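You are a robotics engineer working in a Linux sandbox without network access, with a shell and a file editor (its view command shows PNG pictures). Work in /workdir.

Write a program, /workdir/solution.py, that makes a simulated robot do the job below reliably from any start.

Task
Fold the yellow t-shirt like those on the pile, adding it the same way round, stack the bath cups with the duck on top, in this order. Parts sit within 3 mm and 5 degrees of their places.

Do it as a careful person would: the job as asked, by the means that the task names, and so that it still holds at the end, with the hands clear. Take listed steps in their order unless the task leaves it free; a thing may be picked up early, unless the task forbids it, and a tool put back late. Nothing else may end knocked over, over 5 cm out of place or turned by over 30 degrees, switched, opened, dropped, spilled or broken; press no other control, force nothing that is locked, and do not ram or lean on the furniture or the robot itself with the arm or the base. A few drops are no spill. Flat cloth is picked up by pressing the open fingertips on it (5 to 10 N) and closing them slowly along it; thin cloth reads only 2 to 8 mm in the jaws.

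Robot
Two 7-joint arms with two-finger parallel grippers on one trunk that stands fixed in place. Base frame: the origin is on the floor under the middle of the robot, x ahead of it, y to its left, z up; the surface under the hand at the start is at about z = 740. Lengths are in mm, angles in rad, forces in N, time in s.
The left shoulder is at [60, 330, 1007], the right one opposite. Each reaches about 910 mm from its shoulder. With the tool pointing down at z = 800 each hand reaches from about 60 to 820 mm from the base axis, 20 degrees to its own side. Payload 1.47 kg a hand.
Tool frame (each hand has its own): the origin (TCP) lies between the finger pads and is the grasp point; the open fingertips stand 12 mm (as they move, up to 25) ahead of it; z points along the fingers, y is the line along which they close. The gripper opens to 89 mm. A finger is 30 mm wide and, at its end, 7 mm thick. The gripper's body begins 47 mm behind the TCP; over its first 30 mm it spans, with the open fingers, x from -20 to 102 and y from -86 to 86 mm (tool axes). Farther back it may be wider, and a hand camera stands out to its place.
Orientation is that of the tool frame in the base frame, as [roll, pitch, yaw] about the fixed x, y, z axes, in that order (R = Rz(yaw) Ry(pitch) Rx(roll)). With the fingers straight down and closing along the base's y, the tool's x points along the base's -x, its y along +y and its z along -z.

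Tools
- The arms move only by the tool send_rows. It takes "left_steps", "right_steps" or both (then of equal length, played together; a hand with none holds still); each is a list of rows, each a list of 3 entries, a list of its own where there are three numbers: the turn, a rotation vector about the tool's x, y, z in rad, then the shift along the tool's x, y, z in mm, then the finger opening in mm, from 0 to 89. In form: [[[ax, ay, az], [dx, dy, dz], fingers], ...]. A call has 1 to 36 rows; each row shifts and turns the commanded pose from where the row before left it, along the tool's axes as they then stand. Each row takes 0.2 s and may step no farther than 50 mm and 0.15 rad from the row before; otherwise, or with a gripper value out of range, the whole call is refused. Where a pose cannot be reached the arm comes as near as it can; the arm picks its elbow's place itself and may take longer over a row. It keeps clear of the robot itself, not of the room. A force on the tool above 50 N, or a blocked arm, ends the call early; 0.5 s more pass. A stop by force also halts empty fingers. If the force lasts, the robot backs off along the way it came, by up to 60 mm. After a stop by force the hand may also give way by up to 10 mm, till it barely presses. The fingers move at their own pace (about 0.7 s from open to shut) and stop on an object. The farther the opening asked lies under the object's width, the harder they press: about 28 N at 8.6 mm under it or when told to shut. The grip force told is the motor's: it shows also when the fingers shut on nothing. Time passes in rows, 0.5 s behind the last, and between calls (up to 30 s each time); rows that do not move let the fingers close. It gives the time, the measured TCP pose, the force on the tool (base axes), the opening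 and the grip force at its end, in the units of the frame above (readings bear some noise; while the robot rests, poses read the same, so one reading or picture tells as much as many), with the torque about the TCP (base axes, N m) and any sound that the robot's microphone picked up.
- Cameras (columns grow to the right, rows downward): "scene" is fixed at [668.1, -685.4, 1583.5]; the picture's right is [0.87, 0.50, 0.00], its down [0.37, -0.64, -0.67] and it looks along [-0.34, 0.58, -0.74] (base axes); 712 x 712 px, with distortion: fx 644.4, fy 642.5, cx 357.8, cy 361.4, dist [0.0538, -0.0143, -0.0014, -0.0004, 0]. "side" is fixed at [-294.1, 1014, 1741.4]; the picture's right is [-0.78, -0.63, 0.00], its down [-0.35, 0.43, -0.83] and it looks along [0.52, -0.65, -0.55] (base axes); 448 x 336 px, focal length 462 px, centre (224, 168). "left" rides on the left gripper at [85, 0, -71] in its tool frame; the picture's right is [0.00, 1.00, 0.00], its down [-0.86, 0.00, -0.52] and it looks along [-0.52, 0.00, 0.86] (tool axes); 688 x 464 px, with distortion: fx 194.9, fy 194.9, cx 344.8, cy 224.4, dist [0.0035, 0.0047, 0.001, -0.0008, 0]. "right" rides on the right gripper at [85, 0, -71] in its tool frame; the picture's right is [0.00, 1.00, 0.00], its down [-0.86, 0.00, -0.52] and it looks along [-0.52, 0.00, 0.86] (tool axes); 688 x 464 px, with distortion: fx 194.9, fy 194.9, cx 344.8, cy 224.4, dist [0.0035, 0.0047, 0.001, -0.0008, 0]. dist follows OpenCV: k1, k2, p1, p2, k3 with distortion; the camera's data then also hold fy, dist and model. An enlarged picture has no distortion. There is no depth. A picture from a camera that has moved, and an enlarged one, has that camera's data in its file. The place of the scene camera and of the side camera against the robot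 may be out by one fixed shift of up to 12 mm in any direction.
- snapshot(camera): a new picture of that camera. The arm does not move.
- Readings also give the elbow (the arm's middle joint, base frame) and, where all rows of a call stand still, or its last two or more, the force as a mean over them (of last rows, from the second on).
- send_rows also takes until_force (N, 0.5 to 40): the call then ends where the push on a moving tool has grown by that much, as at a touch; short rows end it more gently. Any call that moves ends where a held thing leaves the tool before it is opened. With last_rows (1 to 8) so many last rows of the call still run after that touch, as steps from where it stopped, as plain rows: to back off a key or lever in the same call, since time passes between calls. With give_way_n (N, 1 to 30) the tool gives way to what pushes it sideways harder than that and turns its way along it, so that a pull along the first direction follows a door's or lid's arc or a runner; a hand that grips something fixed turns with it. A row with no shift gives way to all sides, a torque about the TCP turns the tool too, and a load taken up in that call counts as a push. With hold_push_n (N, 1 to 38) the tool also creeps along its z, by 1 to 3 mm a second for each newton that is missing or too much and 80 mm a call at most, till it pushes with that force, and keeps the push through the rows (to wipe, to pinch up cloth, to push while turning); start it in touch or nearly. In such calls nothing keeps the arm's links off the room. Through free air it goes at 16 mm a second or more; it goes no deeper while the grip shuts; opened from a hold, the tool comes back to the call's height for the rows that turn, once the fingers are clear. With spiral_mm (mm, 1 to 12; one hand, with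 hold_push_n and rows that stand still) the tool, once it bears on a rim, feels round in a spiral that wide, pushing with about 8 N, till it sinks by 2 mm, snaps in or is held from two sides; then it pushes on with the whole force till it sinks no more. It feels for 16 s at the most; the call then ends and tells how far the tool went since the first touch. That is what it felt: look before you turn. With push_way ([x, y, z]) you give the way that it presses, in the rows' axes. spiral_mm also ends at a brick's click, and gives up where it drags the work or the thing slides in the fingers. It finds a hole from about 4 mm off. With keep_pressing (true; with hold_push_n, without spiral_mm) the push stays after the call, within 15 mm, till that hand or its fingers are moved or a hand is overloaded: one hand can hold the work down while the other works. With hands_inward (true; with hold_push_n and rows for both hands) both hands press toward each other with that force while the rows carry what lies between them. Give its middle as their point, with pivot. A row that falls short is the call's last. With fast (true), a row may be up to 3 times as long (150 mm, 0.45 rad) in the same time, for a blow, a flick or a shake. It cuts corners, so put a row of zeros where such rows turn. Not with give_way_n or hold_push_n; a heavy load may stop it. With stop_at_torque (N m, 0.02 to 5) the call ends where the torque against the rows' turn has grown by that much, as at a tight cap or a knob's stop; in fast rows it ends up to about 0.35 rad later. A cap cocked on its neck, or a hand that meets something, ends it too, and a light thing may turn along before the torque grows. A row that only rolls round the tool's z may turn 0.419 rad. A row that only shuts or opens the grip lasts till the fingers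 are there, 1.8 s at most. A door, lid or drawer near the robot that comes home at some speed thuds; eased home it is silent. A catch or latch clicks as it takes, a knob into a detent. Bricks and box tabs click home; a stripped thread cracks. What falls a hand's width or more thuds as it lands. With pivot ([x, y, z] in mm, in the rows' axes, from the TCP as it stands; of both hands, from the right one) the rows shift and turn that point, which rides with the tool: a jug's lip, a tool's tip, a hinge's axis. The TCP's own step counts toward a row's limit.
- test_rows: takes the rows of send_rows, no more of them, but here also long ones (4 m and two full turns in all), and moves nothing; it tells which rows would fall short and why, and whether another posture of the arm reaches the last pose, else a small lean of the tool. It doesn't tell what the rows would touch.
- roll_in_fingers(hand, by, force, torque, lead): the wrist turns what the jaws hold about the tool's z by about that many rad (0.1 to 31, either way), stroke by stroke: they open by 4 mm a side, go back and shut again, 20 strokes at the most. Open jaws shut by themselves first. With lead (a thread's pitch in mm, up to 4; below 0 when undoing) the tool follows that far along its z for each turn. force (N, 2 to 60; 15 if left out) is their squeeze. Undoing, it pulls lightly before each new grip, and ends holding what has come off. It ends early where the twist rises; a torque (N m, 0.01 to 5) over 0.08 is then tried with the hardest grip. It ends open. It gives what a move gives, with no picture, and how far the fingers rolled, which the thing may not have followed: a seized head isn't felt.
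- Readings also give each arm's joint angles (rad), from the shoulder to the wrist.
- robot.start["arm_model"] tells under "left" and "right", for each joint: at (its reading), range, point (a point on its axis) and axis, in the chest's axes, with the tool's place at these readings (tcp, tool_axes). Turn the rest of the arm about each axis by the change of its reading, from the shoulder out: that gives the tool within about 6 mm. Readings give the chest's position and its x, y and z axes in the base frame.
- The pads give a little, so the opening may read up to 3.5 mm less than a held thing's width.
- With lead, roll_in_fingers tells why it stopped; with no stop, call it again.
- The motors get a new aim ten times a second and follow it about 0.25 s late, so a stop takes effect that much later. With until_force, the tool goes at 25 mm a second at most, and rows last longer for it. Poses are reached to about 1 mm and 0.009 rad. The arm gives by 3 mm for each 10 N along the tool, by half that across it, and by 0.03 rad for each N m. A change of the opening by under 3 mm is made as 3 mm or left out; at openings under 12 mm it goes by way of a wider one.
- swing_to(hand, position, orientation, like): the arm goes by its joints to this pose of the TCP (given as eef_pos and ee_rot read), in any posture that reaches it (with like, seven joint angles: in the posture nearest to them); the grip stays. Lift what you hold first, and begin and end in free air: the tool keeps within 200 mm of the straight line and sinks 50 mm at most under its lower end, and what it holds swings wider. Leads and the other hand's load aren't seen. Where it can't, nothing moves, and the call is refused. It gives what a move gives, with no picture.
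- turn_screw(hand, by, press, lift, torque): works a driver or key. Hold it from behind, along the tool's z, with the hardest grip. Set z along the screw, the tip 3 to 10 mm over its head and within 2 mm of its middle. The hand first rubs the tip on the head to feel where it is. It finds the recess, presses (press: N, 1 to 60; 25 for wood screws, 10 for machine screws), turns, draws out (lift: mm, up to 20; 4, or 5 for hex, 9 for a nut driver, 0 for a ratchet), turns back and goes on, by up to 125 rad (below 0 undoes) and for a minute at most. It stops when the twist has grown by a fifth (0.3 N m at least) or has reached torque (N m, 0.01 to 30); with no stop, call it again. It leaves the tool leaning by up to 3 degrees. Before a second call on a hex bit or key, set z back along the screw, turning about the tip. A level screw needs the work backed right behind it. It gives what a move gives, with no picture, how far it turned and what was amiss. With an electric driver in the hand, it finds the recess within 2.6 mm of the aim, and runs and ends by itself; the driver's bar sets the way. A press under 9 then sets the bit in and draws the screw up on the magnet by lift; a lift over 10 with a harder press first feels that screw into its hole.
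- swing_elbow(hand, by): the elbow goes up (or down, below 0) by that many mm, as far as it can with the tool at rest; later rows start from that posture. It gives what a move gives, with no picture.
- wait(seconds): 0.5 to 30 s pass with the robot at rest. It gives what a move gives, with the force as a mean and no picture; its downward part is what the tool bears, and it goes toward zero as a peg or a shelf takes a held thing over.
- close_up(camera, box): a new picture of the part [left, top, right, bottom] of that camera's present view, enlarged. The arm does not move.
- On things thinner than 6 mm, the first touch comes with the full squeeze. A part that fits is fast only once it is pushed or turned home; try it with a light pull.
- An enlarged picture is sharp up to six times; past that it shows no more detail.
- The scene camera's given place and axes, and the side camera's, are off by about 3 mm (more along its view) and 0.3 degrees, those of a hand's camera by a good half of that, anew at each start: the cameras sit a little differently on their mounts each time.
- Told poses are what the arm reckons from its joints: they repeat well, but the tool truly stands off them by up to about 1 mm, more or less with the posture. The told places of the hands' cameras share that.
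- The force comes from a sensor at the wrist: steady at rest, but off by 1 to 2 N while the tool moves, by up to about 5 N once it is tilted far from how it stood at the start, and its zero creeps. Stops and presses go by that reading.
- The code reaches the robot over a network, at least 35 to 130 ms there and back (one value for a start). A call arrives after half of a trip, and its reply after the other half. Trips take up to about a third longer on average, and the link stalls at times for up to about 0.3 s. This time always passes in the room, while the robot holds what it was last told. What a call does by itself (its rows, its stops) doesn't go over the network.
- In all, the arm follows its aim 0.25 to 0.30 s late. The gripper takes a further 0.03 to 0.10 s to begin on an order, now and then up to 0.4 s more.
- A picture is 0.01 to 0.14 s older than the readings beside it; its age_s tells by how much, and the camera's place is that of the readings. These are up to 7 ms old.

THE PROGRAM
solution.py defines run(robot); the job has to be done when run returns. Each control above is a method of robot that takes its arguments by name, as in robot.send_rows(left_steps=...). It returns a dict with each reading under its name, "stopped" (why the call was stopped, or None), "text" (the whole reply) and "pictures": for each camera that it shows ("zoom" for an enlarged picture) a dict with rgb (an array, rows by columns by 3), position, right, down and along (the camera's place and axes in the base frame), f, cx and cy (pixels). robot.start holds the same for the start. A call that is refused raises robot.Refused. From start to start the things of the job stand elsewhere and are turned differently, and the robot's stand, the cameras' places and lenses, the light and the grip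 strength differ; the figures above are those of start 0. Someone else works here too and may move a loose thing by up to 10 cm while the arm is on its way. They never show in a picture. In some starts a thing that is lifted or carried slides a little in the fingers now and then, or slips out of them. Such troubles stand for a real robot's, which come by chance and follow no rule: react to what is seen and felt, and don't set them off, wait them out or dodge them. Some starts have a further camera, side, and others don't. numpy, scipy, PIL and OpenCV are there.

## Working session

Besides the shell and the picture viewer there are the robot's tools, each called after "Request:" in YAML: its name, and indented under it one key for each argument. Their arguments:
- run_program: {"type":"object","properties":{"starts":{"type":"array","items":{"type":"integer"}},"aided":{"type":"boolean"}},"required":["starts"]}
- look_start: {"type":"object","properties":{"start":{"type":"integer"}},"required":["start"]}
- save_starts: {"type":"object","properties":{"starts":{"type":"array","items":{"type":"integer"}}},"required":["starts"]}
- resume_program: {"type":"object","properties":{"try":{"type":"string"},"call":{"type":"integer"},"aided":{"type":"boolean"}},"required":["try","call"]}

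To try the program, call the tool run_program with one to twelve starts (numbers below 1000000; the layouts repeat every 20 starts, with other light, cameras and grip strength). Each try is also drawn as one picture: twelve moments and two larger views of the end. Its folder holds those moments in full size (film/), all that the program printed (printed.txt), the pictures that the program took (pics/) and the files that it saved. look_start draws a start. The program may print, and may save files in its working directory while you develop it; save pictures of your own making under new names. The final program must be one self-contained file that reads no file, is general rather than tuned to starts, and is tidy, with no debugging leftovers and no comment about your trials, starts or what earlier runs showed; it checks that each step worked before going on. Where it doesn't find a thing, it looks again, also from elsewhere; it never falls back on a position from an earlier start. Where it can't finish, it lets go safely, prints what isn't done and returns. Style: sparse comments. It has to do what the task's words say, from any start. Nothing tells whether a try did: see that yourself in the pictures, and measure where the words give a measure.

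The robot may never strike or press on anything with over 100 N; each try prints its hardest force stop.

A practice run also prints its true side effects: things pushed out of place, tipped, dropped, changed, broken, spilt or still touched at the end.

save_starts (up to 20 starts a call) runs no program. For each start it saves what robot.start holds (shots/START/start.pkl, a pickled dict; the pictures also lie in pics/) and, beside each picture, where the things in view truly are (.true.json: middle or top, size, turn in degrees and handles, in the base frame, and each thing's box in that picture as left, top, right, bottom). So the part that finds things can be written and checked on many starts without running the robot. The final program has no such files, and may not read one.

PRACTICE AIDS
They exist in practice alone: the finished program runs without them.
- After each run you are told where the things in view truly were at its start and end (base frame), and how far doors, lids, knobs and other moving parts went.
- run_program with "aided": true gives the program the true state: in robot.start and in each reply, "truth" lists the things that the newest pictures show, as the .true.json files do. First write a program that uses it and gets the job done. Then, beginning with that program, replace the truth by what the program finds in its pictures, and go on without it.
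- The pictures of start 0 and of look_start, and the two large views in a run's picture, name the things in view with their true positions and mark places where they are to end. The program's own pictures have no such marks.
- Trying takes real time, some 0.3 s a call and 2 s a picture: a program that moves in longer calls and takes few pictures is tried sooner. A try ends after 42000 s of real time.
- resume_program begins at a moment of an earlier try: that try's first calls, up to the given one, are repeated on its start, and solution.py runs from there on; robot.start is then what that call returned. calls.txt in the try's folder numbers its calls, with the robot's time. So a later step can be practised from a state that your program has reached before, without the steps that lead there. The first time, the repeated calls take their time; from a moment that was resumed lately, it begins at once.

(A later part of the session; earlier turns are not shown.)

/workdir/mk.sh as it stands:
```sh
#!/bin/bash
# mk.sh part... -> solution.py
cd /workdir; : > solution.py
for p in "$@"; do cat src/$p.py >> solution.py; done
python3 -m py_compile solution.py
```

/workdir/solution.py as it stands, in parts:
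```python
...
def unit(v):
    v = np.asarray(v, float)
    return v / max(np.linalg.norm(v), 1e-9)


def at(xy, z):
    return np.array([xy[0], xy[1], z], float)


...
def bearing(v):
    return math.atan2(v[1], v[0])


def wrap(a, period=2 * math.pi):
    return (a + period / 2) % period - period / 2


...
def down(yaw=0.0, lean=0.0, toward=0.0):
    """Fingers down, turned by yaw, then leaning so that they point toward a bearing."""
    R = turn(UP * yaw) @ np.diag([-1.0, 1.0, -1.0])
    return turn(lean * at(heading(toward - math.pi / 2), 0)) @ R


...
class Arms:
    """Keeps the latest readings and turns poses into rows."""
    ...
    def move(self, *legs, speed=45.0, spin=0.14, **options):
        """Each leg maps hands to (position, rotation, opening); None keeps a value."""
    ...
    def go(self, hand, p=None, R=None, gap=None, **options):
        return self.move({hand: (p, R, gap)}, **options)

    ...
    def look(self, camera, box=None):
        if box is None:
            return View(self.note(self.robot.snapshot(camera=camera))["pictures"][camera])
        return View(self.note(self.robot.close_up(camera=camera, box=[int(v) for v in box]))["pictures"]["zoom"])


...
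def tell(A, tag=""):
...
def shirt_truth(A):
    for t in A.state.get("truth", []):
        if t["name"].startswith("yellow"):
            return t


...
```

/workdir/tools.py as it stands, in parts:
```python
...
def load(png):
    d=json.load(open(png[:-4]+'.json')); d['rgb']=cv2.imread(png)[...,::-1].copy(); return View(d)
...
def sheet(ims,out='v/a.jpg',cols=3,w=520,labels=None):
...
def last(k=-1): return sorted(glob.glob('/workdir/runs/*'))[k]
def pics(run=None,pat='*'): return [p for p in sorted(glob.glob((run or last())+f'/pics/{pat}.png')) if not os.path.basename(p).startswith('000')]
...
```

Request:
run_program:
  starts: [2]

```text
start 2: the program ran to its end; ended at 95 s after 90 calls; force stops 0; side effects: none; picture: runs/004_start2/film.png
truly, at the start (base frame, mm): yellow t-shirt middle [416.0, -413.0, 762.0], its own corners (two of the hem, then the upper outer ends) [[443.0, -366.0, 742.0], [473.0, -426.0, 742.0], [445.0, -461.0, 741.0], [350.0, -334.0, 741.0]], the middle of its top edge [423.0, -442.0, 770.0], 28% lying open; orange bath cup middle [366.0, 196.0, 756.0], turned 90.0 degrees; green bath cup middle [710.0, 124.0, 756.0], turned 62.0 degrees; teal bath cup middle [582.0, 116.0, 756.0], turned 69.0 degrees; blue bath cup middle [384.0, 113.0, 756.0], turned 103.0 degrees; purple bath cup middle [748.0, 238.0, 756.0], turned 107.0 degrees; toy duck middle [571.0, 234.0, 760.0], turned -64.0 degrees; red bath cup middle [500.0, 130.0, 756.0], turned 90.0 degrees; folded pink t-shirt middle [483.0, -39.0, 790.0], turned -81.0 degrees; folded cream t-shirt middle [488.0, -41.0, 770.0], turned -80.0 degrees; folded blue t-shirt middle [492.0, -35.0, 750.0], turned -83.0 degrees; red square bottle middle [485.0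, 525.0, 792.0], turned -87.0 degrees; blue square bottle middle [575.0, 525.0, 792.0], turned -84.0 degrees
truly, at the end (base frame, mm): yellow t-shirt middle [416.0, -413.0, 762.0], its own corners (two of the hem, then the upper outer ends) [[443.0, -366.0, 742.0], [473.0, -426.0, 742.0], [445.0, -461.0, 741.0], [350.0, -334.0, 741.0]], the middle of its top edge [423.0, -442.0, 770.0], 28% lying open; orange bath cup middle [366.0, 196.0, 756.0], turned 90.0 degrees; green bath cup middle [710.0, 124.0, 756.0], turned 62.0 degrees; teal bath cup middle [582.0, 116.0, 756.0], turned 69.0 degrees; blue bath cup middle [384.0, 113.0, 756.0], turned 103.0 degrees; purple bath cup middle [748.0, 238.0, 756.0], turned 107.0 degrees; toy duck middle [571.0, 234.0, 760.0], turned -64.0 degrees; red bath cup middle [500.0, 130.0, 756.0], turned 90.0 degrees; folded pink t-shirt middle [483.0, -39.0, 790.0], turned -81.0 degrees; folded cream t-shirt middle [488.0, -41.0, 770.0], turned -80.0 degrees; folded blue t-shirt middle [492.0, -35.0, 750.0], turned -83.0 degrees; guest tray middle [505.0, -850.0, 754.0], turned -90.0 degrees; red square bottle middle [485.0, 525.0, 792.0], turned -87.0 degrees; blue square bottle middle [575.0, 525.0, 792.0], turned -84.0 degrees
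-300.  800.] 0 left hand would fall short: row 1 (row 1: the arm is stretched; short by 167.0 mm and 0.681 rad; no clear posture reaches the last pose from here)
[ 650. -300.  800.] 0.4 left hand would fall short: row 1 (row 1: the arm is stretched; short by 62.0 mm and 0.244 rad; no clear posture reaches the last pose from here)
[ 650. -300.  800.] 0.8 every row is in reach
[ 650. -300.  800.] 1.1 every row is in reach
[ 650. -300.  800.] 1.5 left hand would fall short: row 1 (row 1: joint 5, 7 at its end (1 is at the shoulder); short by 10.0 mm and 0.052 rad; another posture of the arm reaches the last pose)
[ 400. -400. 1100.] 0 left hand would fall short: row 1 (row 1: the arm is stretched; short by 190.0 mm and 0.663 rad; no clear posture reaches the last pose from here)
[ 400. -400. 1100.] 0.4 left hand would fall short: row 1 (row 1: the arm is stretched; short by 75.0 mm and 0.262 rad; no clear posture reaches the last pose from here; it does with the tool turned by [-0.471, -0.227, 0.0] rad about the base axes)
[ 400. -400. 1100.] 0.8 every row is in reach
[ 400. -400. 1100.] 1.1 every row is in reach
[ 400. -400. 1100.] 1.5 every row is in reach
[ 650. -300. 1100.] 0 left hand would fall short: row 1 (row 1: the arm is stretched; short by 230.0 mm and 1.012 rad; no clear posture reaches the last pose from here)
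[ 650. -300. 1100.] 0.4 left hand would fall short: row 1 (row 1: the arm is stretched; short by 142.0 mm and 0.628 rad; no clear posture reaches the last pose from here)
[ 650. -300. 1100.] 0.8 left hand would fall short: row 1 (row 1: the arm is stretched; short by 23.0 mm and 0.105 rad; no clear posture reaches the last pose from here)
[ 650. -300. 1100.] 1.1 every row is in reach
[ 650. -300. 1100.] 1.5 every row is in reach
[ 500. -450. 1000.] 0 left hand would fall short: row 1 (row 1: the arm is stretched; short by 244.0 mm and 0.82 rad; no clear posture reaches the last pose from here)
[ 500. -450. 1000.] 0.4 left hand would fall short: row 1 (row 1: the arm is stretched; short by 145.0 mm and 0.489 rad; no clear posture reaches the last pose from here)
[ 500. -450. 1000.] 0.8 left hand would fall short: row 1 (row 1: the arm is stretched; short by 33.0 mm and 0.105 rad; no clear posture reaches the last pose from here)
[ 500. -450. 1000.] 1.1 every row is in reach
[ 500. -450. 1000.] 1.5 left hand would fall short: row 1 (row 1: the arm is stretched; short by 9.0 mm and 0.035 rad; another posture of the arm reaches the last pose)
```

```bash
cd /workdir; cut -c1-250 $(ls -d runs/*|tail -1)/printed.txt
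```

```text
89 88.9 [ 660.1 -600.9  752.4] [-0.09, 0.24, 0.67]
75 74.9 [ 659.9 -599.6  757.4] [-0.09, 0.05, 0.76]
60 59.8 [ 659.8 -599.8  761.1] [0.12, -0.11, 0.47]
45 44.8 [ 660.3 -600.3  763.8] [-0.41, -0.01, 0.56]
30 30.4 [ 659.8 -599.5  765. ] [-0.16, -0.05, 0.43]
15 15.0 [ 660.  -600.   765.3] [-0.23, 0.05, 0.46]
0 0.0 [ 659.9 -600.3  764.4] [-0.26, -0.06, 0.37]
lean 0.4 0 [ 660.  -599.6  765.7] [-0.05, 0.16, 0.27] [-0.02, 0.01, 0.01] [3.14, -0.077, 3.14]
lean 0.4 40 [ 659.4 -599.6  765.3] [-0.26, 0.02, 0.46] [-0.02, -0.03, 0.01] [-3.138, -0.075, 3.131]
lean 0.8 0 [ 659.2 -599.5  765.7] [-0.1, 0.03, 0.37] [-0.03, 0.04, 0.0] [-3.14, -0.087, 3.131]
lean 0.8 40 [ 659.9 -599.7  765.5] [-0.21, 0.22, 0.54] [0.0, -0.03, 0.01] [-3.138, -0.082, 3.131]
lean 1.0 0 [ 659.1 -599.3  765.5] [-0.03, 0.11, 0.48] [-0.06, 0.02, 0.01] [-3.136, -0.082, 3.131]
lean 1.0 40 [ 658.9 -600.2  765.6] [-0.01, 0.38, 0.44] [-0.02, -0.01, 0.02] [-3.138, -0.089, 3.129]
lean 1.2 0 [ 659.6 -600.4  765.6] [-0.25, 0.2, 0.46] [-0.05, 0.01, 0.01] [-3.138, -0.089, 3.129]
lean 1.2 40 [ 659.9 -600.4  765.5] [-0.1, 0.09, 0.5] [-0.02, -0.05, 0.0] [-3.138, -0.089, 3.129]
[47|92]  L[ 430  169 1010] o88.9 f[-0.2 -0.2 -0.3] R[ 500 -599 1001] o88.9 f[0.2 0.5 0.1]
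[ 400. -300.  800.] 0 every row is in reach
[ 400. -300.  800.] 0.4 every row is in reach
[ 400. -300.  800.] 0.8 every row is in reach
[ 400. -300.  800.] 1.1 every row is in reach
[ 400. -300.  800.] 1.5 every row is in reach
[ 400. -400.  800.] 0 left hand would fall short: row 1 (row 1: the arm is stretched; short by 103.0 mm and 0.332 rad; no clear posture reaches the last pose from here)
[ 400. -400.  800.] 0.4 every row is in reach
[ 400. -400.  800.] 0.8 every row is in reach
[ 400. -400.  800.] 1.1 every row is in reach
[ 400. -400.  800.] 1.5 every row is in reach
[ 550. -300.  800.] 0 left hand would fall short: row 1 (row 1: the arm is stretched; short by 93.0 mm and 0.384 rad; no clear posture reaches the last pose from here)
[ 550. -300.  800.] 0.4 every row is in reach
[ 550. -300.  800.] 0.8 every row is in reach
[ 550. -300.  800.] 1.1 every row is in reach
[ 550. -300.  800.] 1.5 every row is in reach
[ 650. -300.  800.] 0 left hand would fall short: row 1 (row 1: the arm is stretched; short by 167.0 mm and 0.681 rad; no clear posture reaches the last pose from here)
[ 650. -300.  800.] 0.4 left hand would fall short: row 1 (row 1: the arm is stretched; short by 62.0 mm and 0.244 rad; no clear posture reaches the last pose from here)
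[ 650. -300.  800.] 0.8 every row is in reach
[ 650. -300.  800.] 1.1 every row is in reach
[ 650. -300.  800.] 1.5 left hand would fall short: row 1 (row 1: joint 5, 7 at its end (1 is at the shoulder); short by 10.0 mm and 0.052 rad; another posture of the arm reaches the last pose)
[ 400. -400. 1100.] 0 left hand would fall short: row 1 (row 1: the arm is stretched; short by 190.0 mm and 0.663 rad; no clear posture reaches the last pose from here)
[ 400. -400. 1100.] 0.4 left hand would fall short: row 1 (row 1: the arm is stretched; short by 75.0 mm and 0.262 rad; no clear posture reaches the last pose from here; it does with the tool turned by [-0.471, -0.227, 0.0] rad about the base axes)
[ 400. -400. 1100.] 0.8 every row is in reach
[ 400. -400. 1100.] 1.1 every row is in reach
[ 400. -400. 1100.] 1.5 every row is in reach
[ 650. -300. 1100.] 0 left hand would fall short: row 1 (row 1: the arm is stretched; short by 230.0 mm and 1.012 rad; no clear posture reaches the last pose from here)
[ 650. -300. 1100.] 0.4 left hand would fall short: row 1 (row 1: the arm is stretched; short by 142.0 mm and 0.628 rad; no clear posture reaches the last pose from here)
[ 650. -300. 1100.] 0.8 left hand would fall short: row 1 (row 1: the arm is stretched; short by 23.0 mm and 0.105 rad; no clear posture reaches the last pose from here)
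[ 650. -300. 1100.] 1.1 every row is in reach
[ 650. -300. 1100.] 1.5 every row is in reach
[ 500. -450. 1000.] 0 left hand would fall short: row 1 (row 1: the arm is stretched; short by 244.0 mm and 0.82 rad; no clear posture reaches the last pose from here)
[ 500. -450. 1000.] 0.4 left hand would fall short: row 1 (row 1: the arm is stretched; short by 145.0 mm and 0.489 rad; no clear posture reaches the last pose from here)
[ 500. -450. 1000.] 0.8 left hand would fall short: row 1 (row 1: the arm is stretched; short by 33.0 mm and 0.105 rad; no clear posture reaches the last pose from here)
[ 500. -450. 1000.] 1.1 every row is in reach
[ 500. -450. 1000.] 1.5 left hand would fall short: row 1 (row 1: the arm is stretched; short by 9.0 mm and 0.035 rad; another posture of the arm reaches the last pose)
```

```bash
cd /workdir
cat > src/e.py <<'E'


def pinch(A, hand, xy, yaw):
    A.move({hand: (at(xy, 860), down(yaw), 44)}, {hand: (at(xy, 790),)})
    A.go(hand, at(xy, 760), until_force=5)
    tell(A, "touch")
    A.move({hand: (None, None, 0), "rows": 3})
    tell(A, "shut")


def run(robot):
    A = Arms(robot)
    A.move({"left": (np.array([400, 50, 1050.]), down(-math.pi/2, 0.9, -math.pi/2), 89)})
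    for k in range(2):
        t = shirt_truth(A)
        print(t)
        c = np.array(t["centre"])[:2]
        own = np.array(t["own_corners"])[:, :2]
        q = own[np.argmax(np.linalg.norm(own - c, axis=1))]
        n = unit(c - q)
        pinch(A, "right", q + 12 * n, wrap(bearing(n) - math.pi / 2, math.pi))
        A.look("right")
        A.move({"right": (at(c, 1000),)}, {"right": (np.array([500, -350, 1290.]), down())})
        tell(A, "up")
        A.look("left", [200, 100, 500, 400]); A.look("scene")
        print(shirt_truth(A))
        low = min(p[2] for p in shirt_truth(A)["own_corners"])
        L = 1290 - low
        A.move({"right": (np.array([480, -250, 720 + L]),)}, {"right": (np.array([480, -250 - 0.45 * L, 760 + 0.45 * L]),)}, {"right": (np.array([480, -660, 785.]),)})
        tell(A, "laid")
        A.move({"right": (None, None, 45), "rows": 2}, {"right": (np.array([480, -660, 880.]),)}, {"right": (np.array([560, -420, 1030.]), None, 89)})
        tell(A, "off")
        A.look("right", [160,20,530,270])
    print(shirt_truth(A))
E
./mk.sh base arms dbg e
```

```text
(no output)
```

Request:
run_program:
  starts: [2,1,6]
  aided: true

```text
start 2: the program ran to its end; ended at 45 s after 21 calls; force stops 0; side effects: none; picture: runs/005_start2/film.png
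truly, at the start (base frame, mm): yellow t-shirt middle [416.0, -413.0, 762.0], its own corners (two of the hem, then the upper outer ends) [[443.0, -366.0, 742.0], [473.0, -426.0, 742.0], [445.0, -461.0, 741.0], [350.0, -334.0, 741.0]], the middle of its top edge [423.0, -442.0, 770.0], 28% lying open; orange bath cup middle [366.0, 196.0, 756.0], turned 90.0 degrees; green bath cup middle [710.0, 124.0, 756.0], turned 62.0 degrees; teal bath cup middle [582.0, 116.0, 756.0], turned 69.0 degrees; blue bath cup middle [384.0, 113.0, 756.0], turned 103.0 degrees; purple bath cup middle [748.0, 238.0, 756.0], turned 107.0 degrees; toy duck middle [571.0, 234.0, 760.0], turned -64.0 degrees; red bath cup middle [500.0, 130.0, 756.0], turned 90.0 degrees; folded pink t-shirt middle [483.0, -39.0, 790.0], turned -81.0 degrees; folded cream t-shirt middle [488.0, -41.0, 770.0], turned -80.0 degrees; folded blue t-shirt middle [492.0, -35.0, 750.0], turned -83.0 degrees; red square bottle middle [485.0, 525.0, 792.0], turned -87.0 degrees; blue square bottle middle [575.0, 525.0, 792.0], turned -84.0 degrees
truly, at the end (base frame, mm): yellow t-shirt middle [460.0, -496.0, 752.0], its own corners (two of the hem, then the upper outer ends) [[521.0, -454.0, 755.0], [479.0, -337.0, 746.0], [421.0, -391.0, 741.0], [478.0, -697.0, 761.0]], the middle of its top edge [391.0, -515.0, 746.0], 50% lying open; orange bath cup middle [366.0, 196.0, 756.0], turned 90.0 degrees; green bath cup middle [710.0, 124.0, 756.0], turned 62.0 degrees; teal bath cup middle [582.0, 116.0, 756.0], turned 69.0 degrees; blue bath cup middle [384.0, 113.0, 756.0], turned 103.0 degrees; purple bath cup middle [748.0, 238.0, 756.0], turned 107.0 degrees; toy duck middle [571.0, 234.0, 760.0],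 turned -64.0 degrees; folded pink t-shirt middle [483.0, -39.0, 790.0], turned -81.0 degrees; red bath cup middle [500.0, 130.0, 756.0], turned 90.0 degrees; folded cream t-shirt middle [488.0, -41.0, 770.0], turned -80.0 degrees; folded blue t-shirt middle [492.0, -35.0, 750.0], turned -83.0 degrees; green flannel middle [892.0, -464.0, 762.0], its own corners [[977.0, -437.0, 744.0], [895.0, -491.0, 743.0], [961.0, -499.0, 761.0], [804.0, -338.0, 745.0]], 23% lying open
9 f[ 0.3 -0.5  0.3] R[ 358 -343  767] o44.4 f[-0.3  0.1  2.9] STOP stopped in row 1 (right hand): the force on the tool changed by as much as was asked; the commanded pose now lies on the row's line, as far along as the tool got
[72|15] shut L[ 403   64 1046] o88.9 f[ 0.3 -0.6  0.3] R[ 359 -344  768] o6.3 f[ 0.9 -1.3  5. ]
[101|19] up L[ 403   64 1046] o88.9 f[ 0.2 -0.7  0.1] R[ 498 -351 1288] o5.9 f[-0.1  0.  -0.3]
{'name': 'yellow t-shirt', 'centre': [477.0, -355.0, 1084.0], 'corners': [[423.0, -326.0, 1140.0], [431.0, -406.0, 1004.0], [546.0, -371.0, 963.0], [523.0, -296.0, 1027.0]], 'top_z': 1287.0, 'own_corners': [[466.0, -318.0, 1046.0], [512.0, -369.0, 922.0], [457.0, -384.0, 916.0], [497.0, -350.0, 1268.0]], 'lies_open': 0.13, 'neck': [432.0, -345.0, 1098.0]}
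[137|24] laid L[ 403   64 1046] o88.9 f[ 0.  -0.4  0. ] R[ 480 -657  786] o5.9 f[-0.1  0.1  0.1]
[147|28] off L[ 403   64 1046] o88.9 f[ 0.1 -0.6  0.1] R[ 560 -421 1030] o88.9 f[ 0.3 -0.5  0. ]
{'name': 'yellow t-shirt', 'centre': [460.0, -495.0, 752.0], 'corners': [[373.0, -557.0, 742.0], [491.0, -694.0, 750.0], [586.0, -459.0, 746.0], [419.0, -354.0, 752.0]], 'top_z': 774.0, 'own_corners': [[521.0, -454.0, 755.0], [479.0, -337.0, 746.0], [421.0, -391.0, 741.0], [482.0, -672.0, 759.0]], 'lies_open': 0.49, 'neck': [391.0, -515.0, 746.0]}
[151|31] touch L[ 403   64 1046] o88.9 f[ 0.3 -0.3  0.1] R[ 489 -630  876] o43.8 f[0.  0.1 0.3]
[152|33] shut L[ 403   64 1046] o88.9 f[ 0.2 -0.7  0.2] R[ 490 -631  876] o0.0 f[0.  0.2 0.2]
[155|36] up L[ 403   64 1046] o88.9 f[ 0.1 -0.6  0.2] R[ 498 -349 1291] o0.0 f[-0.4  0.3  0.4]
{'name': 'yellow t-shirt', 'centre': [460.0, -495.0, 752.0], 'corners': [[373.0, -557.0, 742.0], [491.0, -694.0, 750.0], [586.0, -459.0, 746.0], [419.0, -354.0, 752.0]], 'top_z': 774.0, 'own_corners': [[521.0, -454.0, 755.0], [479.0, -337.0, 746.0], [421.0, -391.0, 741.0], [482.0, -672.0, 759.0]], 'lies_open': 0.49, 'neck': [391.0, -515.0, 746.0]}
[162|41] laid L[ 403   64 1046] o88.9 f[ 0.1 -0.6  0.2] R[ 479 -659  783] o0.0 f[-0.1  0.1  0. ]
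[172|44] off L[ 403   64 1046] o88.9 f[-0.1 -0.5  0. ] R[ 561 -420 1030] o88.9 f[-0.3 -0.3 -0.4]
{'name': 'yellow t-shirt', 'centre': [460.0, -496.0, 752.0], 'corners': [[374.0, -558.0, 742.0], [484.0, -712.0, 756.0], [586.0, -459.0, 746.0], [419.0, -354.0, 752.0]], 'top_z': 774.0, 'own_corners': [[521.0, -454.0, 755.0], [479.0, -337.0, 746.0], [421.0, -391.0, 741.0], [478.0, -697.0, 761.0]], 'lies_open': 0.5, 'neck': [391.0, -515.0, 746.0]}

start 1: the program ran to its end; ended at 57 s after 21 calls; force stops 0; side effects: none; picture: runs/005_start1/film.png
truly, at the start (base frame, mm): yellow t-shirt middle [412.0, -392.0, 773.0], its own corners (two of the hem, then the upper outer ends) [[467.0, -362.0, 742.0], [420.0, -375.0, 742.0], [335.0, -342.0, 744.0], [445.0, -494.0, 741.0]], the middle of its top edge [334.0, -435.0, 750.0], 24% lying open; orange bath cup middle [372.0, 194.0, 756.0], turned 104.0 degrees; green bath cup middle [765.0, 19.0, 756.0], turned 73.0 degrees; teal bath cup middle [551.0, 220.0, 756.0], turned 121.0 degrees; blue bath cup middle [417.0, 119.0, 756.0], turned 86.0 degrees; purple bath cup middle [690.0, 151.0, 756.0], turned 95.0 degrees; toy duck middle [459.0, 225.0, 760.0], turned -58.0 degrees; red bath cup middle [500.0, 130.0, 756.0], turned 90.0 degrees; folded pink t-shirt middle [585.0, -51.0, 790.0], turned -88.0 degrees; folded cream t-shirt middle [589.0, -56.0, 770.0], turned -87.0 degrees; folded blue t-shirt middle [594.0, -52.0, 750.0], turned -89.0 degrees
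truly, at the end (base frame, mm): yellow t-shirt middle [490.0, -482.0, 753.0], its own corners (two of the hem, then the upper outer ends) [[499.0, -462.0, 741.0], [473.0, -308.0, 750.0], [494.0, -373.0, 741.0], [479.0, -678.0, 743.0]], the middle of its top edge [465.0, -491.0, 742.0], 41% lying open; orange bath cup middle [372.0, 194.0, 756.0], turned 104.0 degrees; green bath cup middle [765.0, 19.0, 756.0], turned 73.0 degrees; teal bath cup middle [551.0, 220.0, 756.0], turned 121.0 degrees; blue bath cup middle [417.0, 119.0, 756.0], turned 86.0 degrees; purple bath cup middle [690.0, 151.0, 756.0], turned 95.0 degrees; toy duck middle [459.0, 225.0, 760.0], turned -58.0 degrees; red bath cup middle [500.0, 130.0, 756.0], turned 90.0 degrees; folded pink t-shirt middle [585.0, -51.0, 790.0], turned -88.0 degrees; folded cream t-shirt middle [589.0, -56.0, 770.0], turned -87.0 degrees; folded blue t-shirt middle [594.0, -52.0, 750.0], turned -89.0 degrees; green flannel middle [892.0, -464.0, 762.0], its own corners [[977.0, -437.0, 744.0], [895.0, -491.0, 743.0], [961.0, -499.0, 761.0], [804.0, -338.0, 745.0]], 23% lying open
 asked; the commanded pose now lies on the row's line, as far along as the tool got
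[60|15] shut L[ 395   58 1056] o88.8 f[1.6 0.8 0.7] R[ 442 -482  767] o5.2 f[-0.3  1.3  4.2]
[84|19] up L[ 396   58 1056] o88.8 f[1.8 0.5 0.6] R[ 501 -350 1289] o4.8 f[ 0.4  0.  -0.7]
{'name': 'yellow t-shirt', 'centre': [511.0, -347.0, 1066.0], 'corners': [[441.0, -358.0, 1033.0], [543.0, -413.0, 1009.0], [578.0, -359.0, 961.0], [491.0, -253.0, 956.0]], 'top_z': 1279.0, 'own_corners': [[491.0, -400.0, 1032.0], [539.0, -318.0, 894.0], [486.0, -377.0, 896.0], [501.0, -350.0, 1262.0]], 'lies_open': 0.15, 'neck': [455.0, -351.0, 1077.0]}
[118|24] laid L[ 396   58 1056] o88.8 f[1.6 0.8 0.9] R[ 481 -660  785] o4.8 f[-0.1  0.  -0.1]
[126|27] off L[ 396   58 1056] o88.8 f[1.5 0.9 0.6] R[ 559 -418 1030] o88.8 f[ 0.6  0.6 -0.2]
{'name': 'yellow t-shirt', 'centre': [490.0, -473.0, 754.0], 'corners': [[396.0, -349.0, 753.0], [470.0, -676.0, 753.0], [518.0, -658.0, 742.0], [460.0, -305.0, 751.0]], 'top_z': 779.0, 'own_corners': [[516.0, -462.0, 741.0], [460.0, -305.0, 751.0], [473.0, -375.0, 741.0], [480.0, -673.0, 742.0]], 'lies_open': 0.4, 'neck': [464.0, -490.0, 748.0]}
[137|32] touch L[ 395   58 1056] o88.8 f[1.4 0.7 0.7] R[ 481 -662  768] o44.5 f[-0.6 -0.1  2. ] STOP stopped in row 1 (right hand): the force on the tool changed by as much as was asked; the commanded pose now lies on the row's line, as far along as the tool got
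[228|43] shut L[ 395   58 1056] o88.8 f[1.6 0.6 0.9] R[ 481 -661  769] o4.8 f[0.8 0.7 2.5]
[256|47] up L[ 396   58 1056] o88.8 f[1.7 0.6 0.7] R[ 502 -350 1286] o4.8 f[ 0.2  0.4 -0.3]
{'name': 'yellow t-shirt', 'centre': [512.0, -347.0, 1076.0], 'corners': [[470.0, -394.0, 1041.0], [563.0, -397.0, 1020.0], [584.0, -345.0, 979.0], [447.0, -282.0, 961.0]], 'top_z': 1282.0, 'own_corners': [[514.0, -392.0, 1037.0], [526.0, -315.0, 902.0], [511.0, -373.0, 916.0], [500.0, -351.0, 1260.0]], 'lies_open': 0.14, 'neck': [474.0, -378.0, 1085.0]}
[288|52] laid L[ 396   58 1056] o88.8 f[1.5 0.7 0.9] R[ 482 -658  786] o4.8 f[0.1 0.3 0.2]
[297|57] off L[ 395   58 1056] o88.8 f[1.5 0.8 0.6] R[ 558 -422 1028] o88.8 f[ 0.   0.1 -0.3]
{'name': 'yellow t-shirt', 'centre': [490.0, -482.0, 753.0], 'corners': [[391.0, -371.0, 748.0], [471.0, -682.0, 755.0], [518.0, -668.0, 742.0], [473.0, -308.0, 750.0]], 'top_z': 775.0, 'own_corners': [[499.0, -462.0, 741.0], [473.0, -308.0, 750.0], [494.0, -373.0, 741.0], [479.0, -678.0, 743.0]], 'lies_open': 0.41, 'neck': [465.0, -491.0, 742.0]}

start 6: the program ran to its end; ended at 36 s after 21 calls; force stops 0; side effects: none; picture: runs/005_start6/film.png
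truly, at the start (base frame, mm): yellow t-shirt middle [424.0, -397.0, 762.0], its own corners (two of the hem, then the upper outer ends) [[397.0, -444.0, 742.0], [367.0, -384.0, 742.0], [395.0, -349.0, 741.0], [491.0, -475.0, 741.0]], the middle of its top edge [417.0, -368.0, 770.0], 28% lying open; orange bath cup middle [362.0, 220.0, 756.0], turned 88.0 degrees; green bath cup middle [649.0, 159.0, 756.0], turned 100.0 degrees; teal bath cup middle [578.0, 204.0, 756.0], turned 92.0 degrees; blue bath cup middle [401.0, 141.0, 756.0], turned 75.0 degrees; purple bath cup middle [756.0, 105.0, 756.0], turned 80.0 degrees; toy duck middle [441.0, 224.0, 760.0], turned -63.0 degrees; red bath cup middle [500.0, 130.0, 756.0], turned 90.0 degrees; folded pink t-shirt middle [468.0, -34.0, 790.0], turned -72.0 degrees; folded cream t-shirt middle [472.0, -36.0, 770.0], turned -71.0 degrees; folded blue t-shirt middle [476.0, -28.0, 750.0], turned -74.0 degrees; red square bottle middle [485.0, 525.0, 792.0], turned -87.0 degrees
truly, at the end (base frame, mm): yellow t-shirt middle [424.0, -397.0, 762.0], its own corners (two of the hem, then the upper outer ends) [[397.0, -444.0, 742.0], [367.0, -384.0, 742.0], [395.0, -349.0, 741.0], [491.0, -475.0, 741.0]], the middle of its top edge [417.0, -368.0, 770.0], 28% lying open; orange bath cup middle [362.0, 220.0, 756.0], turned 88.0 degrees; green bath cup middle [649.0, 159.0, 756.0], turned 100.0 degrees; teal bath cup middle [578.0, 204.0, 756.0], turned 92.0 degrees; blue bath cup middle [401.0, 141.0, 756.0], turned 75.0 degrees; purple bath cup middle [756.0, 105.0, 756.0], turned 80.0 degrees; toy duck middle [441.0, 224.0, 760.0], turned -63.0 degrees; folded pink t-shirt middle [468.0, -34.0, 790.0], turned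 -72.0 degrees; folded cream t-shirt middle [472.0, -36.0, 770.0], turned -71.0 degrees; red bath cup middle [500.0, 130.0, 756.0], turned 90.0 degrees; folded blue t-shirt middle [476.0, -28.0, 750.0], turned -74.0 degrees; green flannel middle [892.0, -464.0, 762.0], its own corners [[977.0, -437.0, 744.0], [895.0, -491.0, 743.0], [961.0, -499.0, 761.0], [804.0, -338.0, 745.0]], 23% lying open
, 'own_corners': [[397.0, -444.0, 742.0], [367.0, -384.0, 742.0], [395.0, -349.0, 741.0], [491.0, -475.0, 741.0]], 'lies_open': 0.28, 'neck': [417.0, -368.0, 770.0]}
[4|7] touch L[ 402   66 1054] o88.8 f[-0.1  0.6 -0.3] R[ 470 -432  881] o44.1 f[-0.1  0.3 -0.1]
[5|9] shut L[ 402   66 1054] o88.8 f[ 0.   0.6 -0.1] R[ 470 -432  881] o0.0 f[ 0.  -0.2  0.2]
[8|12] up L[ 402   66 1054] o88.8 f[ 0.4  0.5 -0.1] R[ 499 -351 1291] o0.0 f[ 0.3  0.  -0.2]
{'name': 'yellow t-shirt', 'centre': [424.0, -397.0, 762.0], 'corners': [[355.0, -348.0, 759.0], [351.0, -477.0, 744.0], [487.0, -487.0, 749.0], [459.0, -321.0, 755.0]], 'top_z': 808.0, 'own_corners': [[397.0, -444.0, 742.0], [367.0, -384.0, 742.0], [395.0, -349.0, 741.0], [491.0, -475.0, 741.0]], 'lies_open': 0.28, 'neck': [417.0, -368.0, 770.0]}
[12|16] laid L[ 402   66 1054] o88.8 f[0.3 0.5 0. ] R[ 478 -662  786] o0.0 f[-0.1  0.   0.6]
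[14|20] off L[ 402   66 1054] o88.8 f[0.  0.6 0. ] R[ 561 -420 1031] o88.8 f[ 0.2 -0.7 -0.2]
{'name': 'yellow t-shirt', 'centre': [424.0, -397.0, 762.0], 'corners': [[355.0, -348.0, 759.0], [351.0, -477.0, 744.0], [487.0, -487.0, 749.0], [459.0, -321.0, 755.0]], 'top_z': 808.0, 'own_corners': [[397.0, -444.0, 742.0], [367.0, -384.0, 742.0], [395.0, -349.0, 741.0], [491.0, -475.0, 741.0]], 'lies_open': 0.28, 'neck': [417.0, -368.0, 770.0]}
[17|23] touch L[ 402   66 1054] o88.8 f[ 0.   0.4 -0.1] R[ 499 -456  888] o44.1 f[-0.2  0.   0.1]
[18|25] shut L[ 402   66 1054] o88.8 f[0.2 0.3 0. ] R[ 499 -456  888] o0.0 f[-0.1  0.   0.2]
[21|28] up L[ 402   66 1054] o88.8 f[0.1 0.5 0.2] R[ 499 -351 1290] o0.0 f[ 0.  -0.5  0. ]
{'name': 'yellow t-shirt', 'centre': [424.0, -397.0, 762.0], 'corners': [[355.0, -348.0, 759.0], [351.0, -477.0, 744.0], [487.0, -487.0, 749.0], [459.0, -321.0, 755.0]], 'top_z': 808.0, 'own_corners': [[397.0, -444.0, 742.0], [367.0, -384.0, 742.0], [395.0, -349.0, 741.0], [491.0, -475.0, 741.0]], 'lies_open': 0.28, 'neck': [417.0, -368.0, 770.0]}
[25|32] laid L[ 402   66 1054] o88.8 f[0.3 0.6 0. ] R[ 480 -659  784] o0.0 f[0.1 0.3 0. ]
[27|36] off L[ 402   66 1054] o88.8 f[0.3 0.4 0.4] R[ 561 -421 1031] o88.8 f[ 0.2 -0.2 -0.7]
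{'name': 'yellow t-shirt', 'centre': [424.0, -397.0, 762.0], 'corners': [[355.0, -348.0, 759.0], [351.0, -477.0, 744.0], [487.0, -487.0, 749.0], [459.0, -321.0, 755.0]], 'top_z': 808.0, 'own_corners': [[397.0, -444.0, 742.0], [367.0, -384.0, 742.0], [395.0, -349.0, 741.0], [491.0, -475.0, 741.0]], 'lies_open': 0.28, 'neck': [417.0, -368.0, 770.0]}
```

```bash
cd /workdir; for d in $(ls -d runs/*|tail -3); do echo $d; cut -c1-130 $d/printed.txt | grep -v name; done; python3 - <<'E'
from tools import *
ps=sum([pics(last(k)) for k in (-3,-2,-1)],[])
sheet([load(p).rgb for p in ps],cols=8,w=250,labels=[p.split('/')[-1] for p in ps])
E
```

```text
runs/005_start1
[13|8] touch L[ 396   58 1056] o88.8 f[1.4 0.8 0.9] R[ 442 -482  766] o44.5 f[-0.5  0.   1.3] STOP stopped in row 1 (right hand): 
[60|15] shut L[ 395   58 1056] o88.8 f[1.6 0.8 0.7] R[ 442 -482  767] o5.2 f[-0.3  1.3  4.2]
[84|19] up L[ 396   58 1056] o88.8 f[1.8 0.5 0.6] R[ 501 -350 1289] o4.8 f[ 0.4  0.  -0.7]
[118|24] laid L[ 396   58 1056] o88.8 f[1.6 0.8 0.9] R[ 481 -660  785] o4.8 f[-0.1  0.  -0.1]
[126|27] off L[ 396   58 1056] o88.8 f[1.5 0.9 0.6] R[ 559 -418 1030] o88.8 f[ 0.6  0.6 -0.2]
[137|32] touch L[ 395   58 1056] o88.8 f[1.4 0.7 0.7] R[ 481 -662  768] o44.5 f[-0.6 -0.1  2. ] STOP stopped in row 1 (right hand)
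[228|43] shut L[ 395   58 1056] o88.8 f[1.6 0.6 0.9] R[ 481 -661  769] o4.8 f[0.8 0.7 2.5]
[256|47] up L[ 396   58 1056] o88.8 f[1.7 0.6 0.7] R[ 502 -350 1286] o4.8 f[ 0.2  0.4 -0.3]
[288|52] laid L[ 396   58 1056] o88.8 f[1.5 0.7 0.9] R[ 482 -658  786] o4.8 f[0.1 0.3 0.2]
[297|57] off L[ 395   58 1056] o88.8 f[1.5 0.8 0.6] R[ 558 -422 1028] o88.8 f[ 0.   0.1 -0.3]
runs/005_start2
[15|8] touch L[ 403   64 1046] o88.9 f[ 0.3 -0.5  0.3] R[ 358 -343  767] o44.4 f[-0.3  0.1  2.9] STOP stopped in row 1 (right hand
[72|15] shut L[ 403   64 1046] o88.9 f[ 0.3 -0.6  0.3] R[ 359 -344  768] o6.3 f[ 0.9 -1.3  5. ]
[101|19] up L[ 403   64 1046] o88.9 f[ 0.2 -0.7  0.1] R[ 498 -351 1288] o5.9 f[-0.1  0.  -0.3]
[137|24] laid L[ 403   64 1046] o88.9 f[ 0.  -0.4  0. ] R[ 480 -657  786] o5.9 f[-0.1  0.1  0.1]
[147|28] off L[ 403   64 1046] o88.9 f[ 0.1 -0.6  0.1] R[ 560 -421 1030] o88.9 f[ 0.3 -0.5  0. ]
[151|31] touch L[ 403   64 1046] o88.9 f[ 0.3 -0.3  0.1] R[ 489 -630  876] o43.8 f[0.  0.1 0.3]
[152|33] shut L[ 403   64 1046] o88.9 f[ 0.2 -0.7  0.2] R[ 490 -631  876] o0.0 f[0.  0.2 0.2]
[155|36] up L[ 403   64 1046] o88.9 f[ 0.1 -0.6  0.2] R[ 498 -349 1291] o0.0 f[-0.4  0.3  0.4]
[162|41] laid L[ 403   64 1046] o88.9 f[ 0.1 -0.6  0.2] R[ 479 -659  783] o0.0 f[-0.1  0.1  0. ]
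[172|44] off L[ 403   64 1046] o88.9 f[-0.1 -0.5  0. ] R[ 561 -420 1030] o88.9 f[-0.3 -0.3 -0.4]
runs/005_start6
[4|7] touch L[ 402   66 1054] o88.8 f[-0.1  0.6 -0.3] R[ 470 -432  881] o44.1 f[-0.1  0.3 -0.1]
[5|9] shut L[ 402   66 1054] o88.8 f[ 0.   0.6 -0.1] R[ 470 -432  881] o0.0 f[ 0.  -0.2  0.2]
[8|12] up L[ 402   66 1054] o88.8 f[ 0.4  0.5 -0.1] R[ 499 -351 1291] o0.0 f[ 0.3  0.  -0.2]
[12|16] laid L[ 402   66 1054] o88.8 f[0.3 0.5 0. ] R[ 478 -662  786] o0.0 f[-0.1  0.   0.6]
[14|20] off L[ 402   66 1054] o88.8 f[0.  0.6 0. ] R[ 561 -420 1031] o88.8 f[ 0.2 -0.7 -0.2]
[17|23] touch L[ 402   66 1054] o88.8 f[ 0.   0.4 -0.1] R[ 499 -456  888] o44.1 f[-0.2  0.   0.1]
[18|25] shut L[ 402   66 1054] o88.8 f[0.2 0.3 0. ] R[ 499 -456  888] o0.0 f[-0.1  0.   0.2]
[21|28] up L[ 402   66 1054] o88.8 f[0.1 0.5 0.2] R[ 499 -351 1290] o0.0 f[ 0.  -0.5  0. ]
[25|32] laid L[ 402   66 1054] o88.8 f[0.3 0.6 0. ] R[ 480 -659  784] o0.0 f[0.1 0.3 0. ]
[27|36] off L[ 402   66 1054] o88.8 f[0.3 0.4 0.4] R[ 561 -421 1031] o88.8 f[ 0.2 -0.2 -0.7]
```

View /workdir/v/a.jpg

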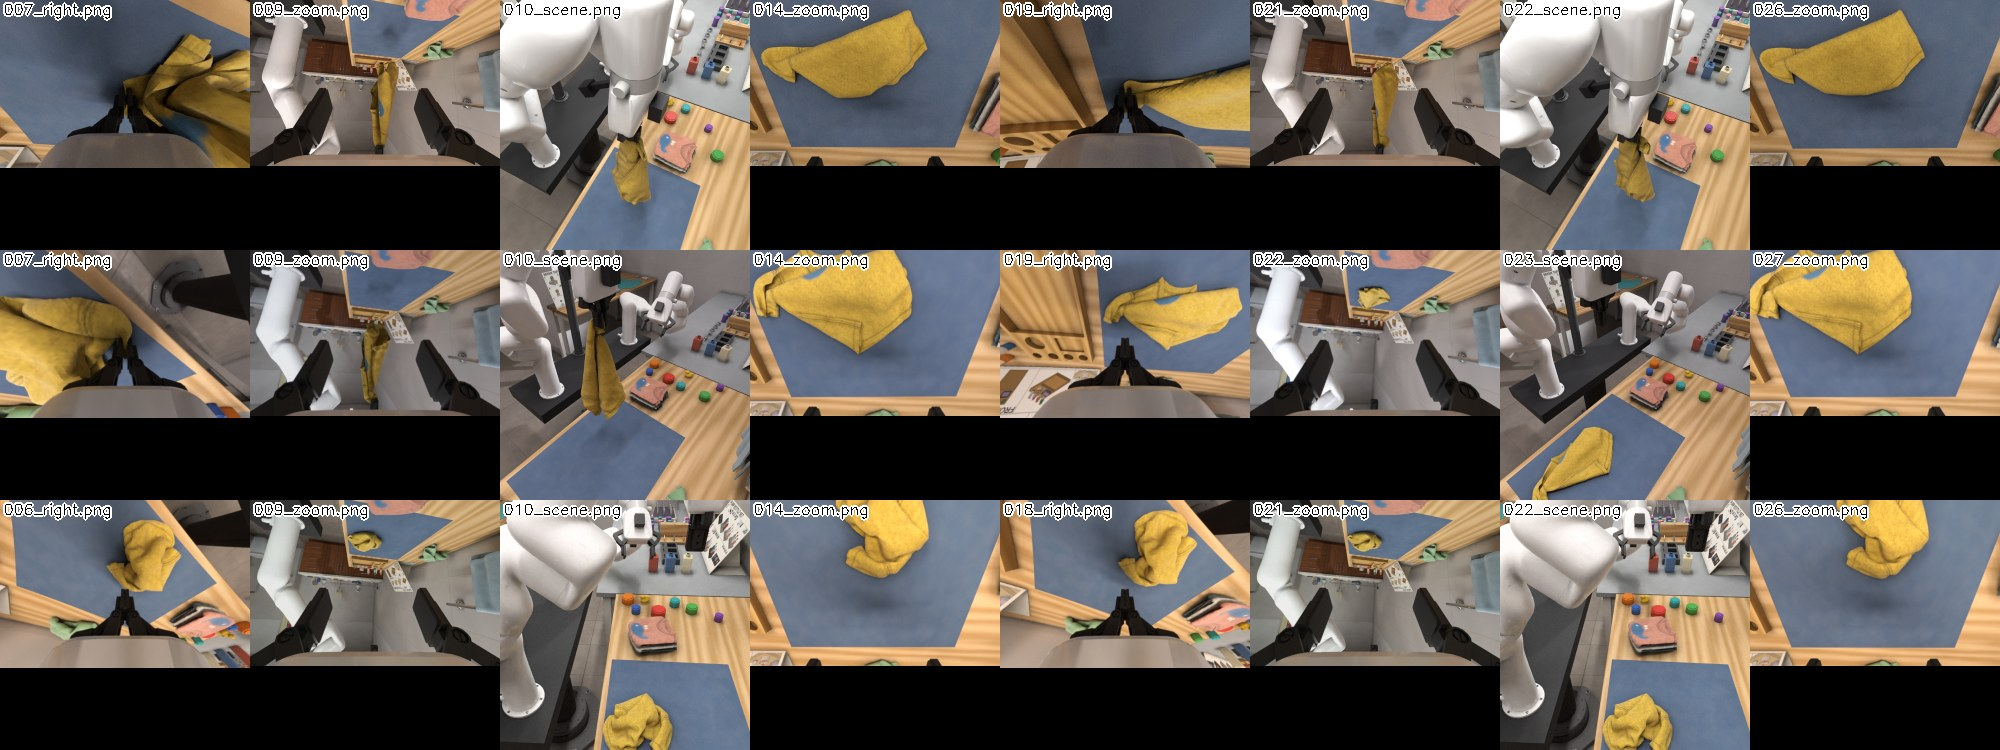

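```bash
cd /workdir; cat runs/005_start1/calls.txt | tr '\n' ';'; python3 - <<'E'
from tools import *
ps=['runs/005_start1/pics/014_zoom.png','runs/005_start2/pics/014_zoom.png','runs/005_start2/pics/019_right.png','runs/005_start2/pics/007_right.png']
sheet([load(p).rgb for p in ps],cols=2,w=688)
E
```

```text
1 3.2 s send_rows;2 6.4 s send_rows;3 8.3 s send_rows;4 15.0 s send_rows;5 15.1 s snapshot;6 18.7 s send_rows;7 18.7 s close_up;8 18.8 s snapshot;9 23.8 s send_rows;10 27.3 s send_rows;11 27.3 s close_up;12 29.7 s send_rows;13 31.6 s send_rows;14 42.8 s send_rows;15 42.8 s snapshot;16 47.4 s send_rows;17 47.5 s close_up;18 47.5 s snapshot;19 52.5 s send_rows;20 56.7 s send_rows;21 56.7 s close_up;
```

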